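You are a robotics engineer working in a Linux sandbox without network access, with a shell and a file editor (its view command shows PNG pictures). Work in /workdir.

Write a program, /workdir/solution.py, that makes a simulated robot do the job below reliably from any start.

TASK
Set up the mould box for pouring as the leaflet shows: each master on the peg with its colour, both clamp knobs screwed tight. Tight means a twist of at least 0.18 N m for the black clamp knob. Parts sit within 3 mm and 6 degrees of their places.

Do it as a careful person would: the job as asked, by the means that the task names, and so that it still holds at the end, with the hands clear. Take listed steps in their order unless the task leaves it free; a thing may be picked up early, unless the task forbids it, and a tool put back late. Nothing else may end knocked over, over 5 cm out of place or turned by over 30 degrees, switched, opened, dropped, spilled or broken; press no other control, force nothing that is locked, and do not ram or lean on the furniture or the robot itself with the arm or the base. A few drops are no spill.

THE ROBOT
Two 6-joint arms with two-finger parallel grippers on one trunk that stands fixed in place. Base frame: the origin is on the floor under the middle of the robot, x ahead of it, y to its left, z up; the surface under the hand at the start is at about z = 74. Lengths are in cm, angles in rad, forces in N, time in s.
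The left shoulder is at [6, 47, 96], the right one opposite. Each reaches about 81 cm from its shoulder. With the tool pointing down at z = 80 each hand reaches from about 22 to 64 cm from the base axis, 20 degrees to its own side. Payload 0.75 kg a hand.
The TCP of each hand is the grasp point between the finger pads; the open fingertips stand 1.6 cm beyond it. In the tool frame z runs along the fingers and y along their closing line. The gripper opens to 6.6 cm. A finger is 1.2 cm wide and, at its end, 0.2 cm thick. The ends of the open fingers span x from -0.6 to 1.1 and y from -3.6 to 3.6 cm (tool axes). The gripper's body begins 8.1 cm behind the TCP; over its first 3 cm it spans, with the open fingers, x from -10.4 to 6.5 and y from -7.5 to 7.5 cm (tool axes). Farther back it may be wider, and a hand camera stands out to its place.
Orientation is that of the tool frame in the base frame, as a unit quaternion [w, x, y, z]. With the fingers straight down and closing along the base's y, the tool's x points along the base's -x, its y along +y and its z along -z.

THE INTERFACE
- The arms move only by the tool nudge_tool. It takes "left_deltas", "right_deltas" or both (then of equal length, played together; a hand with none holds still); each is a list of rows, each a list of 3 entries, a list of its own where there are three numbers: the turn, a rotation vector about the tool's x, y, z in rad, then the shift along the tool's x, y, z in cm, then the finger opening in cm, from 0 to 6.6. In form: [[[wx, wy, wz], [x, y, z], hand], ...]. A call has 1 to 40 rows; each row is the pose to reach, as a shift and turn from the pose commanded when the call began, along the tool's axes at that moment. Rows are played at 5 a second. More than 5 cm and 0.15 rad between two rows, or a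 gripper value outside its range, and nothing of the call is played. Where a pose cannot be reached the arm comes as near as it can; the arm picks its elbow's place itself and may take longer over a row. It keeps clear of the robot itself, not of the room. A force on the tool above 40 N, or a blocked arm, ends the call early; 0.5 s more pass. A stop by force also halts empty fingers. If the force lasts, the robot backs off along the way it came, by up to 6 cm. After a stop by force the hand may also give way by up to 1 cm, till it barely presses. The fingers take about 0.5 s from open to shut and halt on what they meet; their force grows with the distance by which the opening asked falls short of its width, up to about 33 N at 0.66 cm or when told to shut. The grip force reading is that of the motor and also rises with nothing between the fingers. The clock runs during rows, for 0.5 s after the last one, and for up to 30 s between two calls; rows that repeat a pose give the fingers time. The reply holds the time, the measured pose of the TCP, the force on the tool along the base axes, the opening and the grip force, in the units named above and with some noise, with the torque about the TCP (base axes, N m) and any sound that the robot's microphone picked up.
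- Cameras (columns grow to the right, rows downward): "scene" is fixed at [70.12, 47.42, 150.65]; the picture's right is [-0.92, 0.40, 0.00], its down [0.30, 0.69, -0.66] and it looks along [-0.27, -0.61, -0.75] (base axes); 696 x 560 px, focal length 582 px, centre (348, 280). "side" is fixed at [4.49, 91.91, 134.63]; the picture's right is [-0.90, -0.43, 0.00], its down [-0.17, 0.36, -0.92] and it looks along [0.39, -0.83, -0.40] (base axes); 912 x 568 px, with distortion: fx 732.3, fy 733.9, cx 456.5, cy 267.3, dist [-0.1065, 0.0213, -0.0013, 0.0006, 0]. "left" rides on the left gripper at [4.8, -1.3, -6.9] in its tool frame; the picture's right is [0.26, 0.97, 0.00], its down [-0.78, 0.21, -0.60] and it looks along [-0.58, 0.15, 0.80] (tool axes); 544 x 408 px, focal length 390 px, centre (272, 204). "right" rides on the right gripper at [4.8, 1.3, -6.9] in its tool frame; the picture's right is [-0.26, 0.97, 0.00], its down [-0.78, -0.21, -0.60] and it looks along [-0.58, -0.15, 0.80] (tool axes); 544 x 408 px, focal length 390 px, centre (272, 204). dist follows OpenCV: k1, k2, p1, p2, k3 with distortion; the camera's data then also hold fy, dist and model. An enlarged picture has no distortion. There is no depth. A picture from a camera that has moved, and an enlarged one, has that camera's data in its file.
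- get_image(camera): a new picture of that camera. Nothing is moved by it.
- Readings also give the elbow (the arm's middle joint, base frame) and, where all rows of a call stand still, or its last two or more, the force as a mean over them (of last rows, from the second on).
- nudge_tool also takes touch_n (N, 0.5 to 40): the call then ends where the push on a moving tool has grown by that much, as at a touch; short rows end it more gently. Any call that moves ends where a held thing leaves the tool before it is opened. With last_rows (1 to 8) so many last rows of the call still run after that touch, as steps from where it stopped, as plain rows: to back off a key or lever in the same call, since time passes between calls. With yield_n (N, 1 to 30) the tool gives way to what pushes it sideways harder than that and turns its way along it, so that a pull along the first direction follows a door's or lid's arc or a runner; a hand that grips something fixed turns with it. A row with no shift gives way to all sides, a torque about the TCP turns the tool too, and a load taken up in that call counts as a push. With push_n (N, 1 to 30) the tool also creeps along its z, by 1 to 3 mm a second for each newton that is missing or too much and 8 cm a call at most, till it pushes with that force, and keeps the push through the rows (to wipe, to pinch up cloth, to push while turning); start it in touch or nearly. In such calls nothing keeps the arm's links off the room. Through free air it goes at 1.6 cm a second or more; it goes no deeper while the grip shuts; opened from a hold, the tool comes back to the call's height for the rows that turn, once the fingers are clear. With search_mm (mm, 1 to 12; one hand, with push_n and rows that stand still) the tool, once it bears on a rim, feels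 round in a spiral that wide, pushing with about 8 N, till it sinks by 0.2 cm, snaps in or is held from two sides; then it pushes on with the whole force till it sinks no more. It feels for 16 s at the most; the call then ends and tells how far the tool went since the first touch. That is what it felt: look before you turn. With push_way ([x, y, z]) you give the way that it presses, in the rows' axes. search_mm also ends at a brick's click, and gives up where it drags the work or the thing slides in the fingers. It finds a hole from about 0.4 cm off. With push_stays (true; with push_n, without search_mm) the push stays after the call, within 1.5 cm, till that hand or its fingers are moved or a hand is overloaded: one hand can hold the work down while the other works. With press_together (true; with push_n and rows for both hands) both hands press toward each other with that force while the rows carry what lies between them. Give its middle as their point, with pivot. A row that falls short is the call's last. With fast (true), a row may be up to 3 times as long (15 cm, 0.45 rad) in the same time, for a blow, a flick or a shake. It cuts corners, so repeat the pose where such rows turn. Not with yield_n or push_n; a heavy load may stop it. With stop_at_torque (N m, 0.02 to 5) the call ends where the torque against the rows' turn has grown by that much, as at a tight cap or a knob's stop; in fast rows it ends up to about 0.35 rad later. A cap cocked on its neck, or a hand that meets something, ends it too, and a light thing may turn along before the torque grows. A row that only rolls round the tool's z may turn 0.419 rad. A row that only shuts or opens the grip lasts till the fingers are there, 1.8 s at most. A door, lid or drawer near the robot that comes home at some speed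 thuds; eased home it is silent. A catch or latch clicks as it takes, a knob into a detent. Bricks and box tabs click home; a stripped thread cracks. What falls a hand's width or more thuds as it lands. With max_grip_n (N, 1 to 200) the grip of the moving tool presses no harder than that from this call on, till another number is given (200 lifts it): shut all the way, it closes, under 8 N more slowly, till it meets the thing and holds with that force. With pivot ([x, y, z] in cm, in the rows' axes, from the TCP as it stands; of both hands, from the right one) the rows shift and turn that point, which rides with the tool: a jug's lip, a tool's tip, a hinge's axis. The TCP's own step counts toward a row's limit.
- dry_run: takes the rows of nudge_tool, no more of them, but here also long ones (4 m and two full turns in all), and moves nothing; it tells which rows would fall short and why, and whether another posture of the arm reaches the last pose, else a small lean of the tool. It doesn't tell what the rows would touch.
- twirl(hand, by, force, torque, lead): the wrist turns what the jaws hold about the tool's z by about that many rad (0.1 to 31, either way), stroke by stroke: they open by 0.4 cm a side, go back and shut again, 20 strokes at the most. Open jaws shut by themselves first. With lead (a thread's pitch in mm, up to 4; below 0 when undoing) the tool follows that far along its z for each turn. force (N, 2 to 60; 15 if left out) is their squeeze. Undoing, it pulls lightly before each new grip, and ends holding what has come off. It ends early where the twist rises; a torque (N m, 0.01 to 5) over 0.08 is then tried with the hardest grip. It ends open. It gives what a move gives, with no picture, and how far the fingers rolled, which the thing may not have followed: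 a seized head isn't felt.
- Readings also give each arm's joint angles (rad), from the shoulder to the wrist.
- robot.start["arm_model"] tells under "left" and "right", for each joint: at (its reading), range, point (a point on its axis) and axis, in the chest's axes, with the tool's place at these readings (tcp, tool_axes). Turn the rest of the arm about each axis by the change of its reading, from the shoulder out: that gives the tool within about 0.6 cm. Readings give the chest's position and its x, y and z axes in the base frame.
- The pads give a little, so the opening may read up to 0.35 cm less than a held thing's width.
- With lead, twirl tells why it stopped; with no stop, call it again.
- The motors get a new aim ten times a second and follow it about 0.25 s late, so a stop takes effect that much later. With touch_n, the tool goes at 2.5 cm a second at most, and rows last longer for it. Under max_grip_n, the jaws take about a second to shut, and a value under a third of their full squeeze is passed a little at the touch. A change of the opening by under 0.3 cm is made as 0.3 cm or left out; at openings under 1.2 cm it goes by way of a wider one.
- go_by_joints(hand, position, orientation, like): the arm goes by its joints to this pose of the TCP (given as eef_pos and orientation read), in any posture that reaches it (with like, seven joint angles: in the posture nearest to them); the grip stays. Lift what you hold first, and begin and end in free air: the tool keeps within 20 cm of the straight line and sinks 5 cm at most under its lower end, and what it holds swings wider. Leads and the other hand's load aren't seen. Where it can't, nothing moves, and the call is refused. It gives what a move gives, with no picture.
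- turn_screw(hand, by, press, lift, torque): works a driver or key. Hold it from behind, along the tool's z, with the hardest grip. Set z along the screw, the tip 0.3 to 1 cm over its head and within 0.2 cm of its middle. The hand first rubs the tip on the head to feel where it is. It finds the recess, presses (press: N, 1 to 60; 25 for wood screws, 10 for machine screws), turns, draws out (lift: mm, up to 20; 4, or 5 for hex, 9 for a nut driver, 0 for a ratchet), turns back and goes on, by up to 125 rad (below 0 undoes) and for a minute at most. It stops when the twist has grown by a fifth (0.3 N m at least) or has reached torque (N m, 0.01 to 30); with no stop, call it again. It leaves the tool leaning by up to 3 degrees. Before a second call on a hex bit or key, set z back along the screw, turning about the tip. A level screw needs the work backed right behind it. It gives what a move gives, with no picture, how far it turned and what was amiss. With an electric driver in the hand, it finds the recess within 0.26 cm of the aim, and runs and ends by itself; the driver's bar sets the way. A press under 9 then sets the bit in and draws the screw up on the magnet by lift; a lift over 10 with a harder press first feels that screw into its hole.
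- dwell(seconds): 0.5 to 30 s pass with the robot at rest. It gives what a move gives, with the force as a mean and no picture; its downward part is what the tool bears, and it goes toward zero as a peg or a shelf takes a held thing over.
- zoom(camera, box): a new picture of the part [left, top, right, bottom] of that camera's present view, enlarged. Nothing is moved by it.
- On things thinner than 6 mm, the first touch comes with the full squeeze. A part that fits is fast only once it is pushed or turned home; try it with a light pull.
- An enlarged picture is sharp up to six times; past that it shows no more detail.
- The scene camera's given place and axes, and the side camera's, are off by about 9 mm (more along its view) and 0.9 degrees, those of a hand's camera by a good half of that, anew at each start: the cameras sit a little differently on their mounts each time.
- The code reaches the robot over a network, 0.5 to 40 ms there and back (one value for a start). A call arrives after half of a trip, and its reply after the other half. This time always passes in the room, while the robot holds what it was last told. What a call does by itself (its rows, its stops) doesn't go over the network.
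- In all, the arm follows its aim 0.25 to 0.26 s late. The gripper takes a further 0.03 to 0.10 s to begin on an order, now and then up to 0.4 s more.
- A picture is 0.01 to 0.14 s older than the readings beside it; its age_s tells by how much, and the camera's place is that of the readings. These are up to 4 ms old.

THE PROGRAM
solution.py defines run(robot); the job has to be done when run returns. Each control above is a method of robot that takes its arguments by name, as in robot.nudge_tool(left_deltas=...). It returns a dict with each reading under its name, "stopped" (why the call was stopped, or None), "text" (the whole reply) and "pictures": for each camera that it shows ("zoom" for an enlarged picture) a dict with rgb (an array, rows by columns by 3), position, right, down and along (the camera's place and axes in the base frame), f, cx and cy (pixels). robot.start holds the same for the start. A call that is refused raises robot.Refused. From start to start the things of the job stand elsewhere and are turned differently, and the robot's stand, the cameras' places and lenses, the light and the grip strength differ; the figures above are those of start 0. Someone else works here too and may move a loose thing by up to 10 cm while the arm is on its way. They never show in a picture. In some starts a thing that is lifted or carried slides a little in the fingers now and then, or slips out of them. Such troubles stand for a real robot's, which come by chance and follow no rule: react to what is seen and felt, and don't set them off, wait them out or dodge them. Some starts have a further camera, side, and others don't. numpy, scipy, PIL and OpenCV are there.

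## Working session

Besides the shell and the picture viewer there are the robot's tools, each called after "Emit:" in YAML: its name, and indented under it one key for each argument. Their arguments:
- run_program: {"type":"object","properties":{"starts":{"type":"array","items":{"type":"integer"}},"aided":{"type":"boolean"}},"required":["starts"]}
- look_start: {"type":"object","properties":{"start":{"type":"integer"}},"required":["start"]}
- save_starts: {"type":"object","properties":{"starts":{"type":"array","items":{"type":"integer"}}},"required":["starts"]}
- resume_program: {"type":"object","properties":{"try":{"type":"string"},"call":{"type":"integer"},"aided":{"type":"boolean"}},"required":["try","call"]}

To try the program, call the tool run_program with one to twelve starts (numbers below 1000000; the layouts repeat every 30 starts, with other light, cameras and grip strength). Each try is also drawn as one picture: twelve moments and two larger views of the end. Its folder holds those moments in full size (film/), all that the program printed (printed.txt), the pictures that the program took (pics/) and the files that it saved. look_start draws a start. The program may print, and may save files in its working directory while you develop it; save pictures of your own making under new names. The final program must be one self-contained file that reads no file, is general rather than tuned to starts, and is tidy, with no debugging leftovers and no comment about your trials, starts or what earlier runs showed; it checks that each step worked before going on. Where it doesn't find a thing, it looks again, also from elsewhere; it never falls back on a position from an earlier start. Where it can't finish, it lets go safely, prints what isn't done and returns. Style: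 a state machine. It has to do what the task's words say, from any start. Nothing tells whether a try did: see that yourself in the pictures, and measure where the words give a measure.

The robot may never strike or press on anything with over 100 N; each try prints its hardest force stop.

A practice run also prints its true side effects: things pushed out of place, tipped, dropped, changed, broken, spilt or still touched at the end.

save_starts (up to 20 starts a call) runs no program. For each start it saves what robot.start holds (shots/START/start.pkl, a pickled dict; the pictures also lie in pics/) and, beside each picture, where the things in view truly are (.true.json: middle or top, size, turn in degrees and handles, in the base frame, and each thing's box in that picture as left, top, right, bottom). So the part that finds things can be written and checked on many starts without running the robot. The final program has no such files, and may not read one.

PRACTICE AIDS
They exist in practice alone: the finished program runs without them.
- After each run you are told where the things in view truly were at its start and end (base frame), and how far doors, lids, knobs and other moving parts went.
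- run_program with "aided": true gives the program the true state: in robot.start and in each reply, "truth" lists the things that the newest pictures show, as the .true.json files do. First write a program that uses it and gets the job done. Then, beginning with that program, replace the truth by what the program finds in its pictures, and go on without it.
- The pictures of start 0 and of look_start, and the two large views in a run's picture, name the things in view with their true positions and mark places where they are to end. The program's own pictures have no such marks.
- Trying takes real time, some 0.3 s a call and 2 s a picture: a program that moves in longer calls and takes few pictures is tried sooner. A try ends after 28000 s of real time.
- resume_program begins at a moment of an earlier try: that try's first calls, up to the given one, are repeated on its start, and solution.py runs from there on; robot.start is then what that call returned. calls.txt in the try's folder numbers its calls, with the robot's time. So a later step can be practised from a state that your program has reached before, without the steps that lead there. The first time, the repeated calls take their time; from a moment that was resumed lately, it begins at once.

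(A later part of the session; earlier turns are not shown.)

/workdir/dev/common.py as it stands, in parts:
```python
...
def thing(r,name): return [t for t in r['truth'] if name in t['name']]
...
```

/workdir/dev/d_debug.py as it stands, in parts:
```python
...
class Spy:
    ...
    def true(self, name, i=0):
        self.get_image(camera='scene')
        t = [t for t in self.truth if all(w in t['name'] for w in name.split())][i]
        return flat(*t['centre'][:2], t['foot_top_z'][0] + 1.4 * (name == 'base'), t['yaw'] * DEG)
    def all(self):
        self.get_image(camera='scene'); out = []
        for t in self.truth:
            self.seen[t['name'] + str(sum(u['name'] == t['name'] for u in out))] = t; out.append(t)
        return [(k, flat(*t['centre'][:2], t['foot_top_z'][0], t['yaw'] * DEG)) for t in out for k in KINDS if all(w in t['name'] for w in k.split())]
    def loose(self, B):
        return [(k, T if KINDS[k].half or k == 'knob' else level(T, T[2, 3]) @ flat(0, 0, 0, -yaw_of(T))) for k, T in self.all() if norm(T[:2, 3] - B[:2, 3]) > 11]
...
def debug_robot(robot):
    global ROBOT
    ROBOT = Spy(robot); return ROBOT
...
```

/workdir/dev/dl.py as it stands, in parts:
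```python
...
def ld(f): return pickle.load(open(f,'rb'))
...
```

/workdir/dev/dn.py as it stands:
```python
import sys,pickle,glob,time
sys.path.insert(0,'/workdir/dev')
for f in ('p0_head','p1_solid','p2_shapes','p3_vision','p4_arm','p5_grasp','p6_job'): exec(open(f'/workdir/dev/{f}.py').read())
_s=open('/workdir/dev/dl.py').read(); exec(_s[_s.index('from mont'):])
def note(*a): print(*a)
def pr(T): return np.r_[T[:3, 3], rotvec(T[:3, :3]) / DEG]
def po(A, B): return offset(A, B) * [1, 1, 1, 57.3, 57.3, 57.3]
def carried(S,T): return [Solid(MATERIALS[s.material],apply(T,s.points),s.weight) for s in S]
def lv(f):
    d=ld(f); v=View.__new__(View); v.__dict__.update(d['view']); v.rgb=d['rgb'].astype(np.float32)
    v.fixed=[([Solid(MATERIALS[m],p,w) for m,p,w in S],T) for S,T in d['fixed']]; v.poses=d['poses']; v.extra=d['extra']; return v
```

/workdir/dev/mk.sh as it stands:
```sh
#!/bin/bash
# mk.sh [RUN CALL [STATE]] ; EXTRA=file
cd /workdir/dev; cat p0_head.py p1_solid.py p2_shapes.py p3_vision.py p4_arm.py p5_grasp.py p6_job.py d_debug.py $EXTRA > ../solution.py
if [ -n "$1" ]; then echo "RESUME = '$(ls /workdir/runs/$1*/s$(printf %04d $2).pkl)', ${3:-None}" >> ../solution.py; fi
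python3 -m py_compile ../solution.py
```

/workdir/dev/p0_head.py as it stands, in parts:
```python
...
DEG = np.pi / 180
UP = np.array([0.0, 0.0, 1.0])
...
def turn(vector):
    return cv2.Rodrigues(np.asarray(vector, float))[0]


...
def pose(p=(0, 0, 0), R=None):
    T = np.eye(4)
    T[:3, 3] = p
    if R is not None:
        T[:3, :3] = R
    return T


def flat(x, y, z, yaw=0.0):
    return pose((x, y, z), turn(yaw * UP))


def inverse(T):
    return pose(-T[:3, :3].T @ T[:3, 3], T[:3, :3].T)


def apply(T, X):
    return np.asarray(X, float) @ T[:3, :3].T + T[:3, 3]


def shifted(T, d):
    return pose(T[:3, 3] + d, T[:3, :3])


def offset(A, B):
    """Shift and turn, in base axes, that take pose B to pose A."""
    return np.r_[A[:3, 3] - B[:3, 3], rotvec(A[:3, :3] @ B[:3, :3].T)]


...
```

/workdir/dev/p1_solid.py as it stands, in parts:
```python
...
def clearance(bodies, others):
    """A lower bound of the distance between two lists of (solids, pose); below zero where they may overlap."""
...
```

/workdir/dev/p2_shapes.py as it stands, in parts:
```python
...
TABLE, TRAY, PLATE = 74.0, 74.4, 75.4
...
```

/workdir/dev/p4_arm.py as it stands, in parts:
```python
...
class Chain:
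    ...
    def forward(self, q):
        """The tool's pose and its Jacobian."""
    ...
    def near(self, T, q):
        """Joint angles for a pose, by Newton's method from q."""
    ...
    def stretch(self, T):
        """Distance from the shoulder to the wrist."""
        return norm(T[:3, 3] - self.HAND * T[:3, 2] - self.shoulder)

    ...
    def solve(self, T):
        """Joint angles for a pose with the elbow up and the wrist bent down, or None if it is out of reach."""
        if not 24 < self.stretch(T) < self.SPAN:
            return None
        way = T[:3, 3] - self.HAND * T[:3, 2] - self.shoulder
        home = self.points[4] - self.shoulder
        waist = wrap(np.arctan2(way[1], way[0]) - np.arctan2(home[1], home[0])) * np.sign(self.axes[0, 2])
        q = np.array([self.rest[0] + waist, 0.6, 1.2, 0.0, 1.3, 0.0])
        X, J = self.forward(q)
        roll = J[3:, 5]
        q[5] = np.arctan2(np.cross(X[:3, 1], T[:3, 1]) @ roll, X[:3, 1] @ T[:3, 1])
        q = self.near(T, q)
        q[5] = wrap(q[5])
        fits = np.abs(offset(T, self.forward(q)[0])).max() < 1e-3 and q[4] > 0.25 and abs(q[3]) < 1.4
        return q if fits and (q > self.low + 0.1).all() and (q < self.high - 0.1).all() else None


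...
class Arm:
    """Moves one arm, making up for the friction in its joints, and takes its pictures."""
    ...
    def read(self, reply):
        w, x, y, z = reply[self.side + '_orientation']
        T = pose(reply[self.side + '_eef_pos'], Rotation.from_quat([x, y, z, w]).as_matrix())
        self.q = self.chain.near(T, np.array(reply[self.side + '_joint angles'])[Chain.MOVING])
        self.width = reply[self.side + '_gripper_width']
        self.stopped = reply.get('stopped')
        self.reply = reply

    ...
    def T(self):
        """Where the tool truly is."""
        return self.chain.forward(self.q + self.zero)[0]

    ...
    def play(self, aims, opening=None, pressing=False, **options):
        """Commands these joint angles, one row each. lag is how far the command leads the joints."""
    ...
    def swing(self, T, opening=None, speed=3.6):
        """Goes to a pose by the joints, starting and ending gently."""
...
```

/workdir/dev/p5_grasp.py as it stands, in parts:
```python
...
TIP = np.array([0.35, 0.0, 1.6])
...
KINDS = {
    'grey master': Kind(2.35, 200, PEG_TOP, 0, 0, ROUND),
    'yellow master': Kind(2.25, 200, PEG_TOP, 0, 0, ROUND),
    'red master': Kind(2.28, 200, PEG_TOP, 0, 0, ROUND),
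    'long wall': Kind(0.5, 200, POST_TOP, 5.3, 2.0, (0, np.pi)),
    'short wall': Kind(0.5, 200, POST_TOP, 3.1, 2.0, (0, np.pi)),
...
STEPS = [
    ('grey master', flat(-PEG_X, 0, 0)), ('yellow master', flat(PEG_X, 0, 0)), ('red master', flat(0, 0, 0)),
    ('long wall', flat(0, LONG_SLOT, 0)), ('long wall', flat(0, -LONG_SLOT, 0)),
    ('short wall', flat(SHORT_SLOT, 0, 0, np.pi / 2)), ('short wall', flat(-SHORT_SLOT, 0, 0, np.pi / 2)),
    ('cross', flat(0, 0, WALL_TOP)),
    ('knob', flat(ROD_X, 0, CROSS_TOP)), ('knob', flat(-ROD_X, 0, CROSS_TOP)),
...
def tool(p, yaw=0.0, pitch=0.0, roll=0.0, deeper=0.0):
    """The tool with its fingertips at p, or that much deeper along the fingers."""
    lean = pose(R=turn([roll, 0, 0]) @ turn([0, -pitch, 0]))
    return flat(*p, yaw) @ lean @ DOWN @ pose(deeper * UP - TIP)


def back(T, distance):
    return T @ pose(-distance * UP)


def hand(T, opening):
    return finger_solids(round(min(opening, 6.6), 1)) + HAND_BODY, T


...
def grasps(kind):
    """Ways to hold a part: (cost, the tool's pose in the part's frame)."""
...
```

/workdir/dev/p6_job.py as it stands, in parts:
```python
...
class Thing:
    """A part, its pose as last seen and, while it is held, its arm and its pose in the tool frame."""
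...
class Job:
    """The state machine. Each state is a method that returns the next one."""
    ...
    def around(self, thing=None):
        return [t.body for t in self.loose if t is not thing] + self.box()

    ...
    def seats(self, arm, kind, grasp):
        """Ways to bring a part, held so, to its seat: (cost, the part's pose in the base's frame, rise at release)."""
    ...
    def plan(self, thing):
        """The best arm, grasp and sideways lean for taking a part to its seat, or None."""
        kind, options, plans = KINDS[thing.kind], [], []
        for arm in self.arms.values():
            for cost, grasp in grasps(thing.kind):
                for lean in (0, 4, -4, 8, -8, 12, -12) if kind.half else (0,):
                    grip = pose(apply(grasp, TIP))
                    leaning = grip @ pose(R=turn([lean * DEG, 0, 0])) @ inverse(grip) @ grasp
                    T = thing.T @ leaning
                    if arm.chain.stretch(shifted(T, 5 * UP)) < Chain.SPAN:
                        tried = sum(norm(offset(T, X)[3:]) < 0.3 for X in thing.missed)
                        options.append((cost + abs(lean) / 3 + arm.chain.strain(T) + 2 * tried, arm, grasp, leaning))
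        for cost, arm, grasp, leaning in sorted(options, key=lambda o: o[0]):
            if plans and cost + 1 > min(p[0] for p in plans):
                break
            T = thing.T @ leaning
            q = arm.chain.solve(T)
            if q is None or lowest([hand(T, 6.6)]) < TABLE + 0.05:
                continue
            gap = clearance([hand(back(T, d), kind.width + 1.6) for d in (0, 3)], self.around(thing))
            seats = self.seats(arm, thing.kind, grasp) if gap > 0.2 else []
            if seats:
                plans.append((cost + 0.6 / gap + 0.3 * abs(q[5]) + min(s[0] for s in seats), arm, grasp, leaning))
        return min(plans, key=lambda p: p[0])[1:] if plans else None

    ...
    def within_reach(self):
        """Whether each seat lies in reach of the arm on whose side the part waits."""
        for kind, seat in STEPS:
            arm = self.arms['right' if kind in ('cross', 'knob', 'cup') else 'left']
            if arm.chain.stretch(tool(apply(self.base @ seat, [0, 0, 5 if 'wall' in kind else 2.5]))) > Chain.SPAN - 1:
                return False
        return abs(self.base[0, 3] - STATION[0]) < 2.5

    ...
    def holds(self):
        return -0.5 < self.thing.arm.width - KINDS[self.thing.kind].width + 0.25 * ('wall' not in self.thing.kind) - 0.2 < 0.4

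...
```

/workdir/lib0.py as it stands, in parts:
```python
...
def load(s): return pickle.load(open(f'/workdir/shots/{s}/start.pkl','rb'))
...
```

```bash
cd /workdir/dev; python3 - <<'E'
s=open('p6_job.py').read()
s=s.replace("return -0.5 < self.thing.arm.width - KINDS[self.thing.kind].width + 0.25 * ('wall' not in self.thing.kind) - 0.2 < 0.4","width = self.thing.arm.width\n        return width > 0.12 and abs(width + 0.1 - KINDS[self.thing.kind].width) < 0.45")
open('p6_job.py','w').write(s)
E
cat > g5.py <<'E'
exec(open('/workdir/dev/dn.py').read())
import json
class Fake: pass
def setup(n,B=None):
    r=Fake(); r.start=ld(f'/workdir/shots/{n}/start.pkl'); J=Job(r); J.base=flat(29.5,0,PLATE,-.2) if B is None else B
    seen={}
    for f in glob.glob(f'/workdir/shots/{n}/pics/*.true.json'):
        d=json.load(open(f)); d=d if isinstance(d,list) else d['things']
        for t in d: seen[t['name'],tuple(t['centre'])]=t
    J.loose=[Thing(k,flat(*t['centre'][:2],t['foot_top_z'][0],t['yaw']*DEG)) for t in seen.values() for k in KINDS if all(w in t['name'] for w in k.split())]
    return J
if __name__=='__main__':
  for n in map(int,sys.argv[1:]):
    J=setup(n); print('start',n,J.within_reach())
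    for k,(kind,seat) in enumerate(STEPS):
        c=[t for t in J.loose if t.kind==kind]
        if not c: J.done.add(k); continue
        J.step=k; J.thing=min(c,key=lambda t:t.T[0,3]); t0=time.time(); p=J.plan(J.thing)
        if p is None: print(kind,'NONE',J.thing.T[:3,3])
        else:
            arm,g,l=p; s=min(J.seats(arm,kind,g),key=lambda s:s[0]); T=J.base@s[1]@g
            print(f'{kind:13s}',J.thing.T[:2,3],arm.side[0],'tip',apply(g,TIP),'way',(J.thing.T@l)[:3,2],'cam',(J.thing.T@l)[:2,0],'st %.1f'%arm.chain.stretch(J.thing.T@l),'| rise',s[2],'way',T[:2,2],'cam',T[:2,0],'%.1fs'%(time.time()-t0))
        J.loose.remove(J.thing); J.done.add(k)
E
python3 g5.py 2 1; ./mk.sh
```

```text
start 2 True
grey master   [48.   5.8] l tip [ 0.07 -0.    0.61] way [-0.   -0.21 -0.98] cam [-0.   -0.98] st 55.6 | rise 0.0 way [-0.2   0.04] cam [-0.96  0.19] 5.5s
yellow master [48. 12.] l tip [0.   0.   1.05] way [ 0.  0. -1.] cam [-0.87  0.5 ] st 55.0 | rise 0.0 way [0. 0.] cam [0.2  0.98] 7.6s
red master    [48.  18.2] l tip [0.  0.  0.6] way [ 0.  0. -1.] cam [-0.87  0.5 ] st 51.3 | rise 0.0 way [0. 0.] cam [-0.75  0.66] 3.5s
long wall     [61.  15.5] l tip [0. 0. 3.] way [ 0.06 -0.41 -0.91] cam [-0.03 -0.91] st 58.1 | rise 0.0 way [-0.4   0.08] cam [-0.9   0.18] 0.6s
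long wall NONE [66.  15.5 74.4]
short wall    [55.5 17.5] l tip [-1.3  0.   3. ] way [ 0.  0. -1.] cam [-0.  1.] st 57.2 | rise 2.0 way [0. 0.] cam [0.2  0.98] 2.2s
short wall    [55.5  7.5] l tip [0. 0. 3.] way [ 0.   -0.57 -0.82] cam [-0.    0.82] st 56.6 | rise 0.5 way [-0.11 -0.56] cam [0.16 0.8 ] 1.9s
cross         [ 61.  -42.8] r tip [-2.9  0.  -0.3] way [ 0.  0. -1.] cam [ 0.02 -1.  ] st 55.4 | rise 0.0 way [0. 0.] cam [-0.98  0.2 ] 0.1s
knob          [ 48.  -43.8] r tip [ 0.17 -0.1   0.35] way [ 0.  0. -1.] cam [-0.48 -0.87] st 42.2 | rise 0.0 way [0. 0.] cam [-0.2  -0.98] 0.7s
knob          [ 48.1 -50. ] r tip [-0.   -0.2   0.35] way [ 0.  0. -1.] cam [-1.   -0.02] st 42.4 | rise 0.0 way [0. 0.] cam [-0.2  -0.98] 0.7s
cup           [ 48. -37.] r tip [0.  0.  2.3] way [ 0.  0. -1.] cam [-0.87  0.48] st 43.5 | rise 0.0 way [0. 0.] cam [-0.45 -0.9 ] 0.9s
start 1 True
grey master   [48.  10.8] l tip [0.  0.  0.6] way [ 0.  0. -1.] cam [-0.71  0.71] st 55.8 | rise 0.0 way [0. 0.] cam [0.2  0.98] 7.7s
yellow master [48. 17.] l tip [0.   0.   1.05] way [ 0.  0. -1.] cam [-0.87  0.5 ] st 52.0 | rise 0.0 way [0. 0.] cam [0.2  0.98] 9.4s
red master    [48.  23.2] l tip [0.  0.  0.6] way [ 0.  0. -1.] cam [-0.87  0.5 ] st 48.6 | rise 0.0 way [0. 0.] cam [-0.75  0.66] 3.5s
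long wall     [61.  20.5] l tip [0. 0. 3.] way [-0.   -0.41 -0.91] cam [-0.   -0.91] st 57.7 | rise 0.0 way [-0.4   0.08] cam [-0.9   0.18] 0.3s
long wall     [66.  20.5] l tip [0. 0. 3.] way [ 0.19 -0.41 -0.89] cam [-0.08 -0.91] st 58.6 | rise 0.0 way [ 0.4  -0.08] cam [ 0.9  -0.18] 0.2s
short wall    [55.5 22.5] l tip [-1.3  0.   3. ] way [ 0.  0. -1.] cam [-0.  1.] st 54.9 | rise 2.0 way [0. 0.] cam [0.2  0.98] 2.8s
short wall    [55.5 12.5] l tip [-1.3  0.   3. ] way [-0.   -0.21 -0.98] cam [-0.   -0.98] st 57.1 | rise 0.5 way [0.04 0.2 ] cam [0.19 0.96] 2.0s
cross         [ 61.3 -34.8] r tip [ 2.9  0.  -0.3] way [ 0.  0. -1.] cam [-0.12  0.99] st 56.4 | rise 0.0 way [0. 0.] cam [-0.98  0.2 ] 0.1s
knob          [ 48.5 -37.3] r tip [ 0.17 -0.1   0.35] way [ 0.  0. -1.] cam [-0.39 -0.92] st 43.7 | rise 0.0 way [0. 0.] cam [-0.2  -0.98] 0.7s
knob          [ 49.3 -43.4] r tip [-0.   -0.2   0.35] way [ 0.  0. -1.] cam [-0.99 -0.12] st 43.6 | rise 0.0 way [0. 0.] cam [-0.2  -0.98] 0.7s
cup           [ 47.6 -30.5] r tip [0.  0.  2.3] way [ 0.  0. -1.] cam [-0.93  0.37] st 45.1 | rise 0.0 way [0. 0.] cam [-0.45 -0.9 ] 0.8s
```

```bash
cd /workdir/dev; cat > g6.py <<'E'
from g5 import *
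J=setup(2); J.done={0,1,2,3}; J.step=4; J.loose=[t for t in J.loose if 'master' not in t.kind and abs(t.T[0,3]-61)>.1]; th=J.thing=[t for t in J.loose if t.T[0,3]>65][0]; arm=J.arms['left']
for cost,grasp in grasps(th.kind):
    for lean in (0,4,-4,8,-8,12,-12):
        grip = pose(apply(grasp, TIP)); leaning = grip @ pose(R=turn([lean * DEG, 0, 0])) @ inverse(grip) @ grasp; T=th.T@leaning
        st=arm.chain.stretch(shifted(T,5*UP))
        if st<59.7: print(apply(grasp,TIP),T[:3,2],T[:2,0],lean,round(st,1),arm.chain.solve(T),clearance([hand(back(T, d), 2.1) for d in (0, 3)], J.around(th)),[(round(s[0],1),s[2]) for s in J.seats(arm,th.kind,grasp)])
E
python3 g6.py | head -20
```

```text
[0. 0. 3.] [ 0.17 -0.57 -0.8 ] [0.12 0.82] 12 59.7 None 3.0 [(np.float64(1.1), np.float64(0.0))]
[-1.3  0.   3. ] [ 0.17 -0.57 -0.8 ] [0.12 0.82] 12 59.2 None 3.0 [(np.float64(2.2), np.float64(0.0))]
[-1.3  0.   3.7] [ 0.17 -0.57 -0.8 ] [0.12 0.82] 12 59.3 None 3.0 [(np.float64(1.3), np.float64(0.0))]
[-2.6  0.   3. ] [ 0.17 -0.57 -0.8 ] [0.12 0.82] 12 58.9 None 3.0 [(np.float64(2.6), np.float64(1.5))]
[-2.6  0.   3.7] [ 0.17 -0.57 -0.8 ] [0.12 0.82] 12 58.9 None 3.0 [(np.float64(2.0), np.float64(1.0))]
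[-2.6  0.   3. ] [ 0.19 -0.41 -0.89] [-0.08 -0.91] 12 59.6 None 3.0 [(np.float64(2.4), np.float64(0.0))]
[-2.6  0.   3.7] [ 0.19 -0.41 -0.89] [-0.08 -0.91] 12 59.7 None 3.0 [(np.float64(1.3), np.float64(0.0))]
[0. 0. 3.] [ 0.17 -0.57 -0.8 ] [-0.12 -0.82] 12 59.5 None 3.0 [(np.float64(1.0), np.float64(0.0))]
[0.  0.  3.7] [ 0.17 -0.57 -0.8 ] [-0.12 -0.82] 12 59.6 None 3.0 [(np.float64(0.9), np.float64(0.0))]
[-1.3  0.   3. ] [ 0.17 -0.57 -0.8 ] [-0.12 -0.82] 12 59.1 None 3.0 [(np.float64(1.8), np.float64(0.5))]
[-1.3  0.   3.7] [ 0.17 -0.57 -0.8 ] [-0.12 -0.82] 12 59.2 None 3.0 [(np.float64(1.3), np.float64(0.0))]
[-2.6  0.   3. ] [ 0.17 -0.57 -0.8 ] [-0.12 -0.82] 12 58.8 None 3.0 [(np.float64(2.5), np.float64(1.5))]
[-2.6  0.   3.7] [ 0.17 -0.57 -0.8 ] [-0.12 -0.82] 12 58.8 None 3.0 [(np.float64(2.8), np.float64(0.5))]
```

```bash
cd /workdir/dev; cat > g6.py <<'E'
from g5 import *
J=setup(2); arm=J.arms['left']; C=arm.chain
print(C.points, C.rest, C.low, C.high)
for y in (15.5,20.5,25.5,35.5):
  for pitch in (12,24,35,45):
    row=[]
    for lean in (4,8,12,16,20,25):
        T=flat(66,y,74.4,-np.pi/2)@tool((-2.6,0,3.5),0,pitch*DEG,lean*DEG)
        q=C.near(T,np.array([C.rest[0]-.6,1.0,.6,0,1.3,1.5])); ok=np.abs(offset(T,C.forward(q)[0])).max()<1e-3
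        row.append(f'{C.stretch(T):.1f}/'+(f'{q[1]:.2f},{q[2]:.2f}' if ok else '---------'))
    print(y,pitch,T[:3,2],*row)
E
python3 g6.py
```

```text
[[  6.    47.01  91.19]
 [  6.    47.01  96.  ]
 [ 14.    32.38 121.64]
 [ 23.52  14.98 124.2 ]
 [ 28.28   6.28 125.48]
 [ 28.19   6.42 115.01]] [1.07 0.38 1.06 0.   1.71 1.07] [-3.05 -1.82  0.03 -3.05 -1.83 -3.05] [3.05 1.22 3.11 3.05 2.2  3.05]
15.5 12 [ 0.41 -0.21 -0.89] 63.6/--------- 62.3/--------- 60.9/--------- 59.6/1.16,0.55 58.3/1.07,0.74 56.7/1.00,0.91
15.5 24 [ 0.39 -0.41 -0.83] 62.1/--------- 60.8/--------- 59.5/1.17,0.57 58.2/1.08,0.75 57.0/1.02,0.89 55.5/0.97,1.02
15.5 35 [ 0.35 -0.57 -0.74] 61.1/--------- 59.9/1.24,0.49 58.7/1.14,0.69 57.6/1.08,0.83 56.5/1.03,0.94 55.1/0.99,1.05
15.5 45 [ 0.3  -0.71 -0.64] 60.6/--------- 59.5/1.24,0.56 58.5/1.17,0.72 57.5/1.11,0.83 56.5/1.07,0.93 55.4/1.03,1.03
20.5 12 [ 0.41 -0.21 -0.89] 61.8/--------- 60.4/1.26,0.32 59.1/1.11,0.64 57.7/1.03,0.81 56.4/0.97,0.95 54.7/0.92,1.08
20.5 24 [ 0.39 -0.41 -0.83] 60.6/--------- 59.3/1.15,0.61 58.0/1.06,0.78 56.7/1.00,0.92 55.4/0.95,1.03 53.9/0.91,1.15
20.5 35 [ 0.35 -0.57 -0.74] 59.9/1.23,0.49 58.7/1.14,0.69 57.5/1.07,0.83 56.3/1.02,0.95 55.2/0.98,1.05 53.8/0.94,1.15
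20.5 45 [ 0.3  -0.71 -0.64] 59.6/1.25,0.55 58.6/1.17,0.71 57.5/1.11,0.83 56.5/1.07,0.93 55.5/1.03,1.02 54.3/1.00,1.11
25.5 12 [ 0.41 -0.21 -0.89] 60.4/1.26,0.33 59.0/1.10,0.65 57.6/1.02,0.83 56.2/0.96,0.96 54.8/0.91,1.08 53.1/0.86,1.20
25.5 24 [ 0.39 -0.41 -0.83] 59.6/1.17,0.56 58.2/1.07,0.76 56.9/1.00,0.90 55.5/0.95,1.02 54.2/0.91,1.12 52.6/0.87,1.23
25.5 35 [ 0.35 -0.57 -0.74] 59.1/1.16,0.63 57.9/1.09,0.79 56.7/1.03,0.92 55.5/0.98,1.02 54.3/0.95,1.11 52.9/0.91,1.21
25.5 45 [ 0.3  -0.71 -0.64] 59.1/1.20,0.64 58.0/1.13,0.78 57.0/1.08,0.89 55.9/1.04,0.98 54.9/1.01,1.06 53.7/0.98,1.16
35.5 12 [ 0.41 -0.21 -0.89] 58.8/1.08,0.68 57.3/1.00,0.85 55.9/0.93,0.99 54.4/0.88,1.11 53.0/0.84,1.21 51.3/0.80,1.32
35.5 24 [ 0.39 -0.41 -0.83] 58.6/1.09,0.70 57.3/1.02,0.86 55.9/0.96,0.99 54.5/0.91,1.10 53.2/0.87,1.19 51.6/0.83,1.30
35.5 35 [ 0.35 -0.57 -0.74] 58.8/1.14,0.68 57.6/1.07,0.83 56.4/1.01,0.95 55.2/0.97,1.05 54.0/0.93,1.14 52.6/0.90,1.24
35.5 45 [ 0.3  -0.71 -0.64] 59.3/1.21,0.61 58.2/1.15,0.75 57.2/1.09,0.87 56.1/1.05,0.97 55.1/1.02,1.05 53.9/0.98,1.14
```

```bash
cd /workdir/dev; python3 - <<'E'
s=open('p4_arm.py').read()
s=s.replace("(q > self.low + 0.1).all() and (q < self.high - 0.1).all()","(q > self.low + 0.05).all() and (q < self.high - 0.05).all()")
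open('p4_arm.py','w').write(s)
s=open('p6_job.py').read()
s=s.replace("kind, options, plans = KINDS[thing.kind], [], []","kind, options, plans, seating = KINDS[thing.kind], [], [], {}")
s=s.replace("""            seats = self.seats(arm, thing.kind, grasp) if gap > 0.2 else []
            if seats:
                plans.append((cost + 0.6 / gap + 0.3 * abs(q[5]) + min(s[0] for s in seats), arm, grasp, leaning))
""","""            if gap > 0.2:
                alike = arm.side, *(grasp if kind.half else grasp[2]).round(2).flat
                if alike not in seating:
                    seating[alike] = min((s[0] for s in self.seats(arm, thing.kind, grasp)), default=None)
                if seating[alike] is not None:
                    plans.append((cost + 0.6 / gap + 0.3 * abs(q[5]) + seating[alike], arm, grasp, leaning))
""")
s=s.replace("(0, 4, -4, 8, -8, 12, -12)","(0, 4, -4, 8, -8, 12, -12, 16, -16)")
open('p6_job.py','w').write(s)
E
python3 g5.py 2 | cut -c1-170; ./mk.sh
```

```text
start 2 True
grey master   [48.   5.8] l tip [ 0.07 -0.    0.61] way [-0.   -0.21 -0.98] cam [-0.   -0.98] st 55.6 | rise 0.0 way [-0.2   0.04] cam [-0.96  0.19] 1.5s
yellow master [48. 12.] l tip [0.   0.   1.05] way [ 0.  0. -1.] cam [-0.87  0.5 ] st 55.0 | rise 0.0 way [0. 0.] cam [0.2  0.98] 1.1s
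red master    [48.  18.2] l tip [0.  0.  0.6] way [ 0.  0. -1.] cam [-0.87  0.5 ] st 51.3 | rise 0.0 way [0. 0.] cam [-0.75  0.66] 0.5s
long wall     [61.  15.5] l tip [0. 0. 3.] way [ 0.06 -0.41 -0.91] cam [-0.03 -0.91] st 58.1 | rise 0.0 way [-0.4   0.08] cam [-0.9   0.18] 0.6s
long wall     [66.  15.5] l tip [0. 0. 3.] way [ 0.25 -0.41 -0.88] cam [-0.11 -0.91] st 59.0 | rise 0.0 way [ 0.4  -0.08] cam [ 0.9  -0.18] 0.4s
short wall    [55.5 17.5] l tip [-1.3  0.   3. ] way [ 0.  0. -1.] cam [-0.  1.] st 57.2 | rise 2.0 way [0. 0.] cam [0.2  0.98] 1.3s
short wall    [55.5  7.5] l tip [0. 0. 3.] way [ 0.   -0.57 -0.82] cam [-0.    0.82] st 56.6 | rise 0.5 way [-0.11 -0.56] cam [0.16 0.8 ] 1.2s
cross         [ 61.  -42.8] r tip [-2.9  0.  -0.3] way [ 0.  0. -1.] cam [ 0.02 -1.  ] st 55.4 | rise 0.0 way [0. 0.] cam [-0.98  0.2 ] 0.1s
knob          [ 48.  -43.8] r tip [ 0.17 -0.1   0.35] way [ 0.  0. -1.] cam [-0.48 -0.87] st 42.2 | rise 0.0 way [0. 0.] cam [-0.2  -0.98] 0.3s
knob          [ 48.1 -50. ] r tip [-0.   -0.2   0.35] way [ 0.  0. -1.] cam [-1.   -0.02] st 42.4 | rise 0.0 way [0. 0.] cam [-0.2  -0.98] 0.3s
cup           [ 48. -37.] r tip [0.  0.  2.3] way [ 0.  0. -1.] cam [-0.87  0.48] st 43.5 | rise 0.0 way [0. 0.] cam [-0.45 -0.9 ] 0.3s
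```

Emit:
run_program:
  starts: [2]
  aided: true

```text
start 2: the program crashed; ended at 176 s after 145 calls; force stops 0; side effects: mb bell is still touched; picture: runs/017_start2/film.png
truly, at the start (base frame, cm): mould box base middle [48.6, -13.5, 78.4], turned -166.0 degrees; grey nozzle master middle [48.0, 5.8, 76.1], turned -90.0 degrees; red nose master middle [48.0, 18.2, 76.2], turned -90.0 degrees; yellow tank master middle [48.0, 12.0, 76.2], turned -90.0 degrees; long mould wall middle [66.0, 15.5, 77.0], turned -90.0 degrees; short mould wall middle [55.5, 17.5, 77.0], turned -90.0 degrees; long mould wall middle [61.0, 15.5, 77.0], turned -90.0 degrees; short mould wall middle [55.5, 7.5, 77.0], turned -90.0 degrees; green clamp cross middle [61.0, -42.8, 75.7], turned -89.0 degrees; orange pouring cup middle [48.0, -37.0, 76.3], turned -89.0 degrees; black clamp knob middle [48.0, -43.8, 75.2], turned -89.0 degrees; black clamp knob middle [48.1, -50.0, 75.2], turned -89.0 degrees; grey mould tray middle [54.0, -42.9, 74.8], turned -89.0 degrees; cream mould tray middle [56.0, 12.0, 74.7], turned -90.0 degrees
truly, at the end (base frame, cm): mould box base middle [29.3, -0.3, 78.4], turned 170.0 degrees; grey nozzle master middle [32.5, -0.9, 78.0], turned -10.0 degrees; red nose master middle [48.0, 18.2, 76.2], turned -90.0 degrees; yellow tank master middle [48.0, 12.0, 76.2], turned -90.0 degrees; long mould wall middle [66.0, 15.5, 77.0], turned -90.0 degrees; short mould wall middle [55.5, 17.5, 77.0], turned -90.0 degrees; long mould wall middle [61.0, 15.5, 77.0], turned -90.0 degrees; short mould wall middle [55.5, 7.5, 77.0], turned -90.0 degrees; green clamp cross middle [61.0, -42.8, 75.7], turned -89.0 degrees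; orange pouring cup middle [48.0, -37.0, 76.3], turned -89.0 degrees; black clamp knob middle [48.0, -43.8, 75.2], turned -89.0 degrees; black clamp knob middle [48.1, -50.0, 75.2], turned -89.0 degrees; cream mould tray middle [56.0, 12.0, 74.7], turned -90.0 degrees; grey mould tray middle [54.0, -42.9, 74.8], turned -89.0 degrees
Traceback (most recent call last):
  File "solution.py", line 1178, in run
    state = state()
  File "solution.py", line 1115, in lost
    raise RuntimeError('lost')
RuntimeError: lost
```

```bash
cd /workdir; cat > l <<'E'
#!/bin/bash
# l RUN [from-time [to-time]] [grep -v pattern]
cat /workdir/runs/$1*/log.txt | awk -v a=${2:-0} -v b=${3:-99999} '$1>=a && $1<=b' | sed 's/  */ /g;s/\[ /[/g;s/ \]/]/g;s/np.float64//g;s/array//g' | grep -v "${4:-^$}" | cut -c1-${W:-200}
E
chmod +x l; ./l 017 0 9999 ' base 0\.\|learn\| see \|== ' | head -120; tail -5 runs/017*/printed.txt
```

```text
 2.8 mount left [-0.61 -0.03 -0.1 -0.01 0. 0.] 0.96
 5.4 mount right [0.4 0.2 -0.07 -0. 0. 0.] 0.928
 5.4 drag right 2 [5.9 -3.33 4.2 127.28 -127.28 -0.] [([30.5, -13.5, 75.4, -0. , -0. , -166.]), ([29.5 , 0. , 75.4 , 0. , 0. , 177.14])]
 10.3 base 1.0 293 [-0.39 -0.24 -0.3 0.84 0.8 -1.56]
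 13.6 post width 1.89 [-0.03 -0.33 -0.57 0.11 0.16 0.24]
 17.2 dragged [1.06 -1.06 -0.82 -1.32 -0.26 -0.91] [5.4, 3.2, -1.9]
 18.3 dragged [-0.51 0.02 -0.49 -1.28 0.29 -1.09] [0.8, -3.1, -1.7]
 19.3 true base [29.8 -13.3 75.4 -0. -0. -166.] goal [30.5 -13.5 75.4 -0. -0. -166.]
 22.5 dragged [1.58 -1.72 -1.18 -2.26 0.05 -2.46] [-0.6, -10.5, 0.3]
 24.0 dragged [-0.06 0.38 -1.26 -1.93 0.18 1.06] [-1.0, -8.8, 0.4]
 24.9 true base [28.2 -2. 75.4 0. 0. 168.] goal [29.5 0. 75.4 0. 0. 177.14]
 32.9 drag left 1 [-5.55 -3.68 4.2 0. 180. 0.] [([29.5, 0. , 75.4, 0. , 0. , 166.8])]
 47.8 post width 1.89 [-0.12 0.05 -0.23 0.4 0.02 -0.39]
 48.9 dragged [-1.54 -1.39 -0.28 -0.75 0.28 0.56] [0.8, -13.2, -0.2]
 50.2 dragged [-1.05 -0.5 -0.37 -0.8 0.8 -1.02] [-1.5, -9.2, -5.3]
 51.6 dragged [1.45 1.18 -0.26 0.13 0.8 0.9] [-5.2, 3.6, -6.2]
 52.5 true base [31.3 1.5 75.4 0. 0. 169.] goal [29.5 0. 75.4 0. 0. 166.8]
 61.1 drag left 1 [-5.55 -3.68 4.2 0. 180. 0.] [([29.5 , 0. , 75.4 , 0. , 0. , 168.93])]
 71.1 post width 1.89 [-0.18 0.03 -0.1 -0.14 0.2 -0.19]
 72.1 dragged [1.6 1.12 -0.1 0.31 -0.4 -0.18] [3.3, 2.7, 4.8]
 73.4 dragged [0.52 0.52 -0.06 0.79 -0.47 2.12] [1.8, 7.4, -0.8]
 74.5 dragged [-0.2 -0.24 -0.05 0.46 -0.33 0.7] [1.3, 7.6, -3.1]
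 75.5 true base [29.3 -0.3 75.4 0. 0. 170.] goal [29.5 0. 75.4 0. 0. 168.93]
 110.7 zero [([-1.85, -0.48, 0. , 3.57, 0.94, -1.89]), ([0.13, -0.16, -0.06, -1.11, -0.21, -1.75])] [29.63 -0.46 75.4 0. 0. 170.08] [29.3 -0.3 75.4 0. 0. 170.]
 110.7 plan grey master left tip [-0. -0.07 0.61] way [-0. -0.21 -0.98] lean [0. 0. 0.] 55.611
 120.0 at grasp [-0.06 0.14 0.11 -0.17 0.11 -0.07]
 121.0 width 2.22
 123.2 width 2.22
 123.2 seat [-3.42 0. 0. -0. -0. -90.] 0.0
 138.0 trim 2 [0. 0. 0. 0.06 -0.07 0.]
 139.2 peck [-0.15 -0.13 1.55 -0.43 0.41 -0.17] -> [-0.04 -0.06 0.9 -0.31 0.18 -0.11]
 139.2 seen [-0.07 -0.2 0.98 -0.71 0.13 -0.01] depth [-0.06 -0.06]
 141.9 trim 2 [0. 0. 0. -0.02 0.05 0.]
 143.0 peck [-0.1 -0.06 1.19 -0.13 0.37 -0.12] -> [-0.07 -0.07 1.07 -0.13 0.37 -0.11]
 143.0 seen [-0.09 -0.13 0.99 -0.96 -0.29 -0.15] depth [-0.07 -0.07]
 147.3 trim 2 [0. 0. 0. -0.07 0.04 0.]
 148.4 peck [-0.11 -0.05 1.21 -0.19 0.31 -0.04] -> [-0.17 -0.08 1.14 -0.34 0.52 -0.05]
 148.4 seen [-0.23 -0.08 1. -1.67 -0.26 -0.25] depth [-0.08 -0.08]
 150.4 trim 1 [0. 0. 0. -0. 0.05 0.]
 151.6 peck [-0.18 -0.13 1.48 -0.73 0.47 -0.49] -> [-0. -0.03 0.98 -0.46 0.03 -0.55]
 151.6 seen [-0.04 -0.11 1.01 -0.51 0.19 -0.24] depth [-0.09 -0.09]
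 155.2 trim 3 [0. 0. 0. 0.06 -0.08 0.]
 156.4 peck [-0.05 -0.06 1.22 -0.18 0.46 -0.01] -> [0.09 -0.1 0.94 0.12 -0.07 0.13]
 156.4 seen [0.04 -0.13 1. 0.15 0.37 0.34] depth [-0.08 -0.08]
 165.0 trim 9 [0. 0. 0. -0.34 -0.63 0.]
 166.1 peck [-0.33 -0.09 1.75 -0.35 0.79 -0.05] -> [-0.16 -0.03 1.2 -0.32 0.31 -0.23]
 166.1 seen [-0.19 -0. 1.06 -0.6 -0.4 -0.54] depth [-0.14 -0.14]
 174.6 trim 9 [0. 0. 0. -0.02 0.14 0.]
 175.8 peck [-0.22 -0.15 1.69 -0.69 0.39 -0.38] -> [0.04 0.04 1.04 -0.05 -0.23 -0.45]
  File "solution.py", line 1178, in run
    state = state()
  File "solution.py", line 1115, in lost
    raise RuntimeError('lost')
RuntimeError: lost
```

```bash
cd /workdir; ./l 017 123 177 'trim\|peck' | head -24; ls runs/017_start2/*.jpg | sed 's/.*\/v//;s/.jpg//' | tr '\n' ' '
```

```text
 123.2 width 2.22
 123.2 == carry call 79 cpu 10 v15
 123.2 seat [-3.42 0. 0. -0. -0. -90.] 0.0
 135.1 == insert call 83 cpu 10 v15
 135.1 base 0.824 545 [0.06 0.06 -0.11 -0.26 -0.65 -0.18]
 135.1 measure near base 0.892 396 [-0.01 -0.13 0.23 -0.22 0.31 0.25] grey master 0.527 91 [0.11 -0.1 0.1 -0.76 -0.52 -0.]
 139.2 base 0.815 504 [0.02 0.13 -0.23 0.3 -0.32 -0.26]
 139.2 measure near base 0.843 362 [-0.02 -0.11 0.24 -0.42 0.13 0.15] grey master 0.578 90 [0.13 -0.05 0.09 -0.14 -0.59 0.]
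 139.2 seen [-0.07 -0.2 0.98 -0.71 0.13 -0.01] depth [-0.06 -0.06]
 143.0 base 0.815 507 [0.01 0.09 -0.21 0.38 -0.13 -0.17]
 143.0 measure near base 0.832 376 [-0.01 -0.12 0.24 -0.46 0.15 0.19] grey master 0.596 89 [0.05 -0.06 -0.05 0.44 -0.9 0.]
 143.0 seen [-0.09 -0.13 0.99 -0.96 -0.29 -0.15] depth [-0.07 -0.07]
 148.4 base 0.806 509 [0.01 0.13 -0.24 0.47 -0.13 -0.18]
 148.4 measure near base 0.879 402 [0.01 -0.1 0.22 -0.4 0.19 0.35] grey master 0.67 94 [0.01 -0.02 -0.16 0.61 -1.38 0.]
 148.4 seen [-0.23 -0.08 1. -1.67 -0.26 -0.25] depth [-0.08 -0.08]
 151.6 base 0.818 516 [0.01 0.12 -0.24 0.42 -0.2 -0.36]
 151.6 measure near base 0.886 420 [-0.04 -0.11 0.23 -0.28 0.24 0.06] grey master 0.612 85 [0.04 -0.06 0.01 -0.03 0.02 0.]
 151.6 seen [-0.04 -0.11 1.01 -0.51 0.19 -0.24] depth [-0.09 -0.09]
 156.4 base 0.817 519 [0.03 0.11 -0.23 0.33 -0.19 -0.03]
 156.4 measure near base 0.71 445 [-0.03 -0.12 0.22 -0.28 0.31 -0.18] grey master 0.549 91 [0.03 -0.07 0.05 -0.38 0.22 -0.]
 156.4 seen [0.04 -0.13 1. 0.15 0.37 0.34] depth [-0.08 -0.08]
 166.1 base 0.809 517 [0.01 0.12 -0.22 0.29 -0.34 0.19]
 166.1 measure near base 0.895 409 [-0.01 -0.13 0.21 -0.4 0.17 0.12] grey master 0.576 92 [-0.02 -0.02 -0.14 0.54 -0.56 -0.]
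 166.1 seen [-0.19 -0. 1.06 -0.6 -0.4 -0.54] depth [-0.14 -0.14]
001_base 002_base 003_base 004_base 005_base 006_base 007_base 008_base 009_base 010_base 011_base 012_base 013_grey_master 014_grey_master 015_base 016_far 017_near 018_base 019_far 020_near 021_base 022_far 023_near 024_base 025_far 026_near 027_base 028_far 029_near 030_base 031_far 032_near 033_base 034_far 035_near 036_base 037_far 038_near 
```

```bash
cd /workdir; ./v 017 3 544 16 17 19 20 28 38; python3 - <<'E'
import pickle,numpy as np
np.set_printoptions(precision=2,suppress=True,linewidth=200)
L=pickle.load(open('/workdir/runs/017_start2/lags.pkl','rb'))
print(len(L))
for side,q,lag,step,pr in L[-22:]: print(side[0],pr,'lag',lag*57.3,'step',step*57.3)
E
```

```text
106
l False lag [-0.   -0.08  0.11  0.16 -0.07 -0.04] step [-0.   -0.08  0.11  0.16 -0.07 -0.04]
l False lag [-0.   -0.02  0.06  0.08  0.61 -0.01] step [-0.   -0.02  0.06  0.08  0.61 -0.01]
l False lag [-0.    0.07 -0.15  0.03  0.32 -0.09] step [-0.    0.07 -0.15  0.03  0.32 -0.09]
l False lag [ 0.01  0.05 -0.05  0.01 -0.4  -0.03] step [ 0.01  0.05 -0.05  0.01 -0.4  -0.03]
l False lag [-0.04 -0.04  0.16  0.15 -0.08 -0.16] step [-0.04 -0.04  0.16  0.15 -0.08 -0.16]
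l False lag [ 0.05  0.12 -0.14 -0.    0.59  0.14] step [ 0.05  0.12 -0.14 -0.    0.59  0.14]
l False lag [ 0.03  0.09 -0.1   0.33  0.44  0.07] step [ 0.03  0.09 -0.1   0.33  0.44  0.07]
l False lag [-0.02 -0.03  0.09 -0.03 -0.5  -0.02] step [-0.02 -0.03  0.09 -0.03 -0.5  -0.02]
l False lag [ 0.01 -0.    0.07 -0.59 -0.24  0.24] step [ 0.01 -0.    0.07 -0.59 -0.24  0.24]
l True lag [-0.04  1.65 -0.18  0.25  0.2   0.02] step [0.   0.48 0.   0.   0.   0.  ]
l False lag [-0.28 -0.53  0.41  0.51 -0.15 -0.32] step [-0.28 -0.53  0.41  0.51 -0.15 -0.32]
l False lag [-0.08 -0.11  0.09  0.19 -0.46 -0.19] step [-0.08 -0.11  0.09  0.19 -0.46 -0.19]
l False lag [-0.02 -0.08  0.18 -0.04 -0.36  0.08] step [-0.02 -0.08  0.18 -0.04 -0.36  0.08]
l False lag [-0.03 -0.04  0.1   0.06  0.4  -0.14] step [-0.03 -0.04  0.1   0.06  0.4  -0.14]
l False lag [ 0.01 -0.01  0.01  0.06 -0.03  0.1 ] step [ 0.01 -0.01  0.01  0.06 -0.03  0.1 ]
l False lag [ 0.    0.01  0.05  0.02 -0.61  0.06] step [ 0.    0.01  0.05  0.02 -0.61  0.06]
l False lag [-0.02  0.09 -0.07 -0.03 -0.05  0.1 ] step [-0.02  0.09 -0.07 -0.03 -0.05  0.1 ]
l False lag [-0.    0.04  0.02 -0.02  0.27  0.07] step [-0.    0.04  0.02 -0.02  0.27  0.07]
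l False lag [-0.    0.03  0.01 -0.01  0.41  0.04] step [-0.    0.03  0.01 -0.01  0.41  0.04]
l False lag [ 0.01  0.03  0.02 -0.01  0.42  0.04] step [ 0.01  0.03  0.02 -0.01  0.42  0.04]
l False lag [-0.02  0.03 -0.12  0.07  0.45 -0.06] step [-0.02  0.03 -0.12  0.07  0.45 -0.06]
l True lag [ 0.06  1.45 -0.1  -0.18 -0.07  0.23] step [0.   0.46 0.   0.   0.   0.  ]
```

View /workdir/pics/a.png

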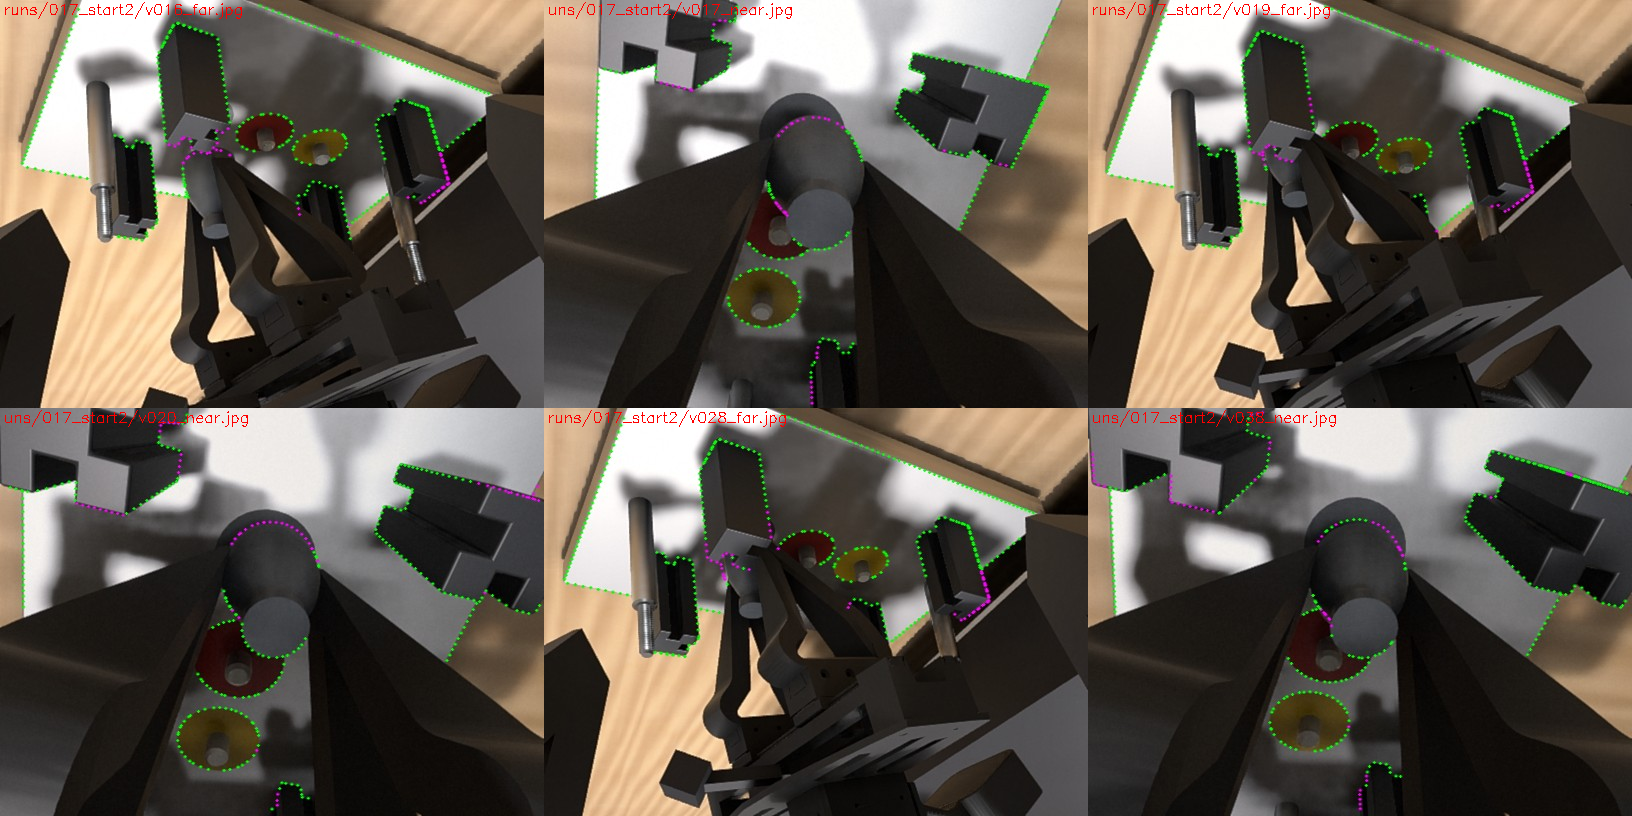

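```bash
cd /workdir/dev; cat > t10.py <<'E'
def run(robot):
    robot = debug_robot(robot); A = {s: Arm(robot, s) for s in ('left', 'right')}; L = A['left']; out = {}
    L.swing(tool((31, -1, 90), 0, .2)); L.grip(0)
    cmd = L.q + L.lag; q0 = cmd.copy()
    def go(aims): L.play(aims, pressing=True); return L.q.copy()
    rec = []
    for d in [1] * 16 + [-1] * 28 + [1] * 20:
        cmd = cmd + d * np.array([.05, .12, .1, .1, .1, .1]) * DEG; rec.append((cmd.copy(), go([cmd])))
    out['stairs'] = rec; rng = np.random.default_rng(0); S = np.array([.16, .7, .38, .25, .35, .25]) * DEG
    for name, seq in (('plain', [0]), ('dither', [3, 3, -2.3, -2.3, 1.7, 1.7, -1.2, -1.2, .8, .8, -.4, -.4, 0]), ('fast', [5, -4.5, 4, -3.5, 3, -2.5, 2, -1.5, 1, -.5, 0]), ('oneway', [-4, -4, -3, -2, -1, 0, .5, 1]), ('slow', list(np.linspace(-3, 1, 16)))):
        rec = []
        for i in range(10):
            cmd = q0 + rng.normal(size=6) * .4 * DEG; rec.append((cmd.copy(), go([cmd + s * S for s in seq])))
        out[name] = rec
    pickle.dump(out, open('fr.pkl', 'wb'))
E
EXTRA=t10.py ./mk.sh
```

```text
(no output)
```

Emit:
run_program:
  starts: [2]
  aided: true

```text
start 2: the program ran to its end; ended at 193 s after 116 calls; force stops 0; side effects: none; picture: runs/018_start2/film.png
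truly, at the start (base frame, cm): mould box base middle [48.6, -13.5, 78.4], turned -166.0 degrees; grey nozzle master middle [48.0, 5.8, 76.1], turned -90.0 degrees; red nose master middle [48.0, 18.2, 76.2], turned -90.0 degrees; yellow tank master middle [48.0, 12.0, 76.2], turned -90.0 degrees; long mould wall middle [66.0, 15.5, 77.0], turned -90.0 degrees; short mould wall middle [55.5, 17.5, 77.0], turned -90.0 degrees; long mould wall middle [61.0, 15.5, 77.0], turned -90.0 degrees; short mould wall middle [55.5, 7.5, 77.0], turned -90.0 degrees; green clamp cross middle [61.0, -42.8, 75.7], turned -89.0 degrees; orange pouring cup middle [48.0, -37.0, 76.3], turned -89.0 degrees; black clamp knob middle [48.0, -43.8, 75.2], turned -89.0 degrees; black clamp knob middle [48.1, -50.0, 75.2], turned -89.0 degrees; grey mould tray middle [54.0, -42.9, 74.8], turned -89.0 degrees; cream mould tray middle [56.0, 12.0, 74.7], turned -90.0 degrees
truly, at the end (base frame, cm): mould box base middle [48.6, -13.5, 78.4], turned -166.0 degrees; grey nozzle master middle [48.0, 5.8, 76.1], turned -90.0 degrees; red nose master middle [48.0, 18.2, 76.2], turned -90.0 degrees; yellow tank master middle [48.0, 12.0, 76.2], turned -90.0 degrees; long mould wall middle [66.0, 15.5, 77.0], turned -90.0 degrees; short mould wall middle [55.5, 17.5, 77.0], turned -90.0 degrees; long mould wall middle [61.0, 15.5, 77.0], turned -90.0 degrees; short mould wall middle [55.5, 7.5, 77.0], turned -90.0 degrees; green clamp cross middle [61.0, -42.8, 75.7], turned -89.0 degrees; orange pouring cup middle [48.0, -37.0, 76.3], turned -89.0 degrees; black clamp knob middle [48.0, -43.8, 75.2], turned -89.0 degrees; black clamp knob middle [48.1, -50.0, 75.2], turned -89.0 degrees;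 cream mould tray middle [56.0, 12.0, 74.7], turned -90.0 degrees; grey mould tray middle [54.0, -42.9, 74.8], turned -89.0 degrees
```

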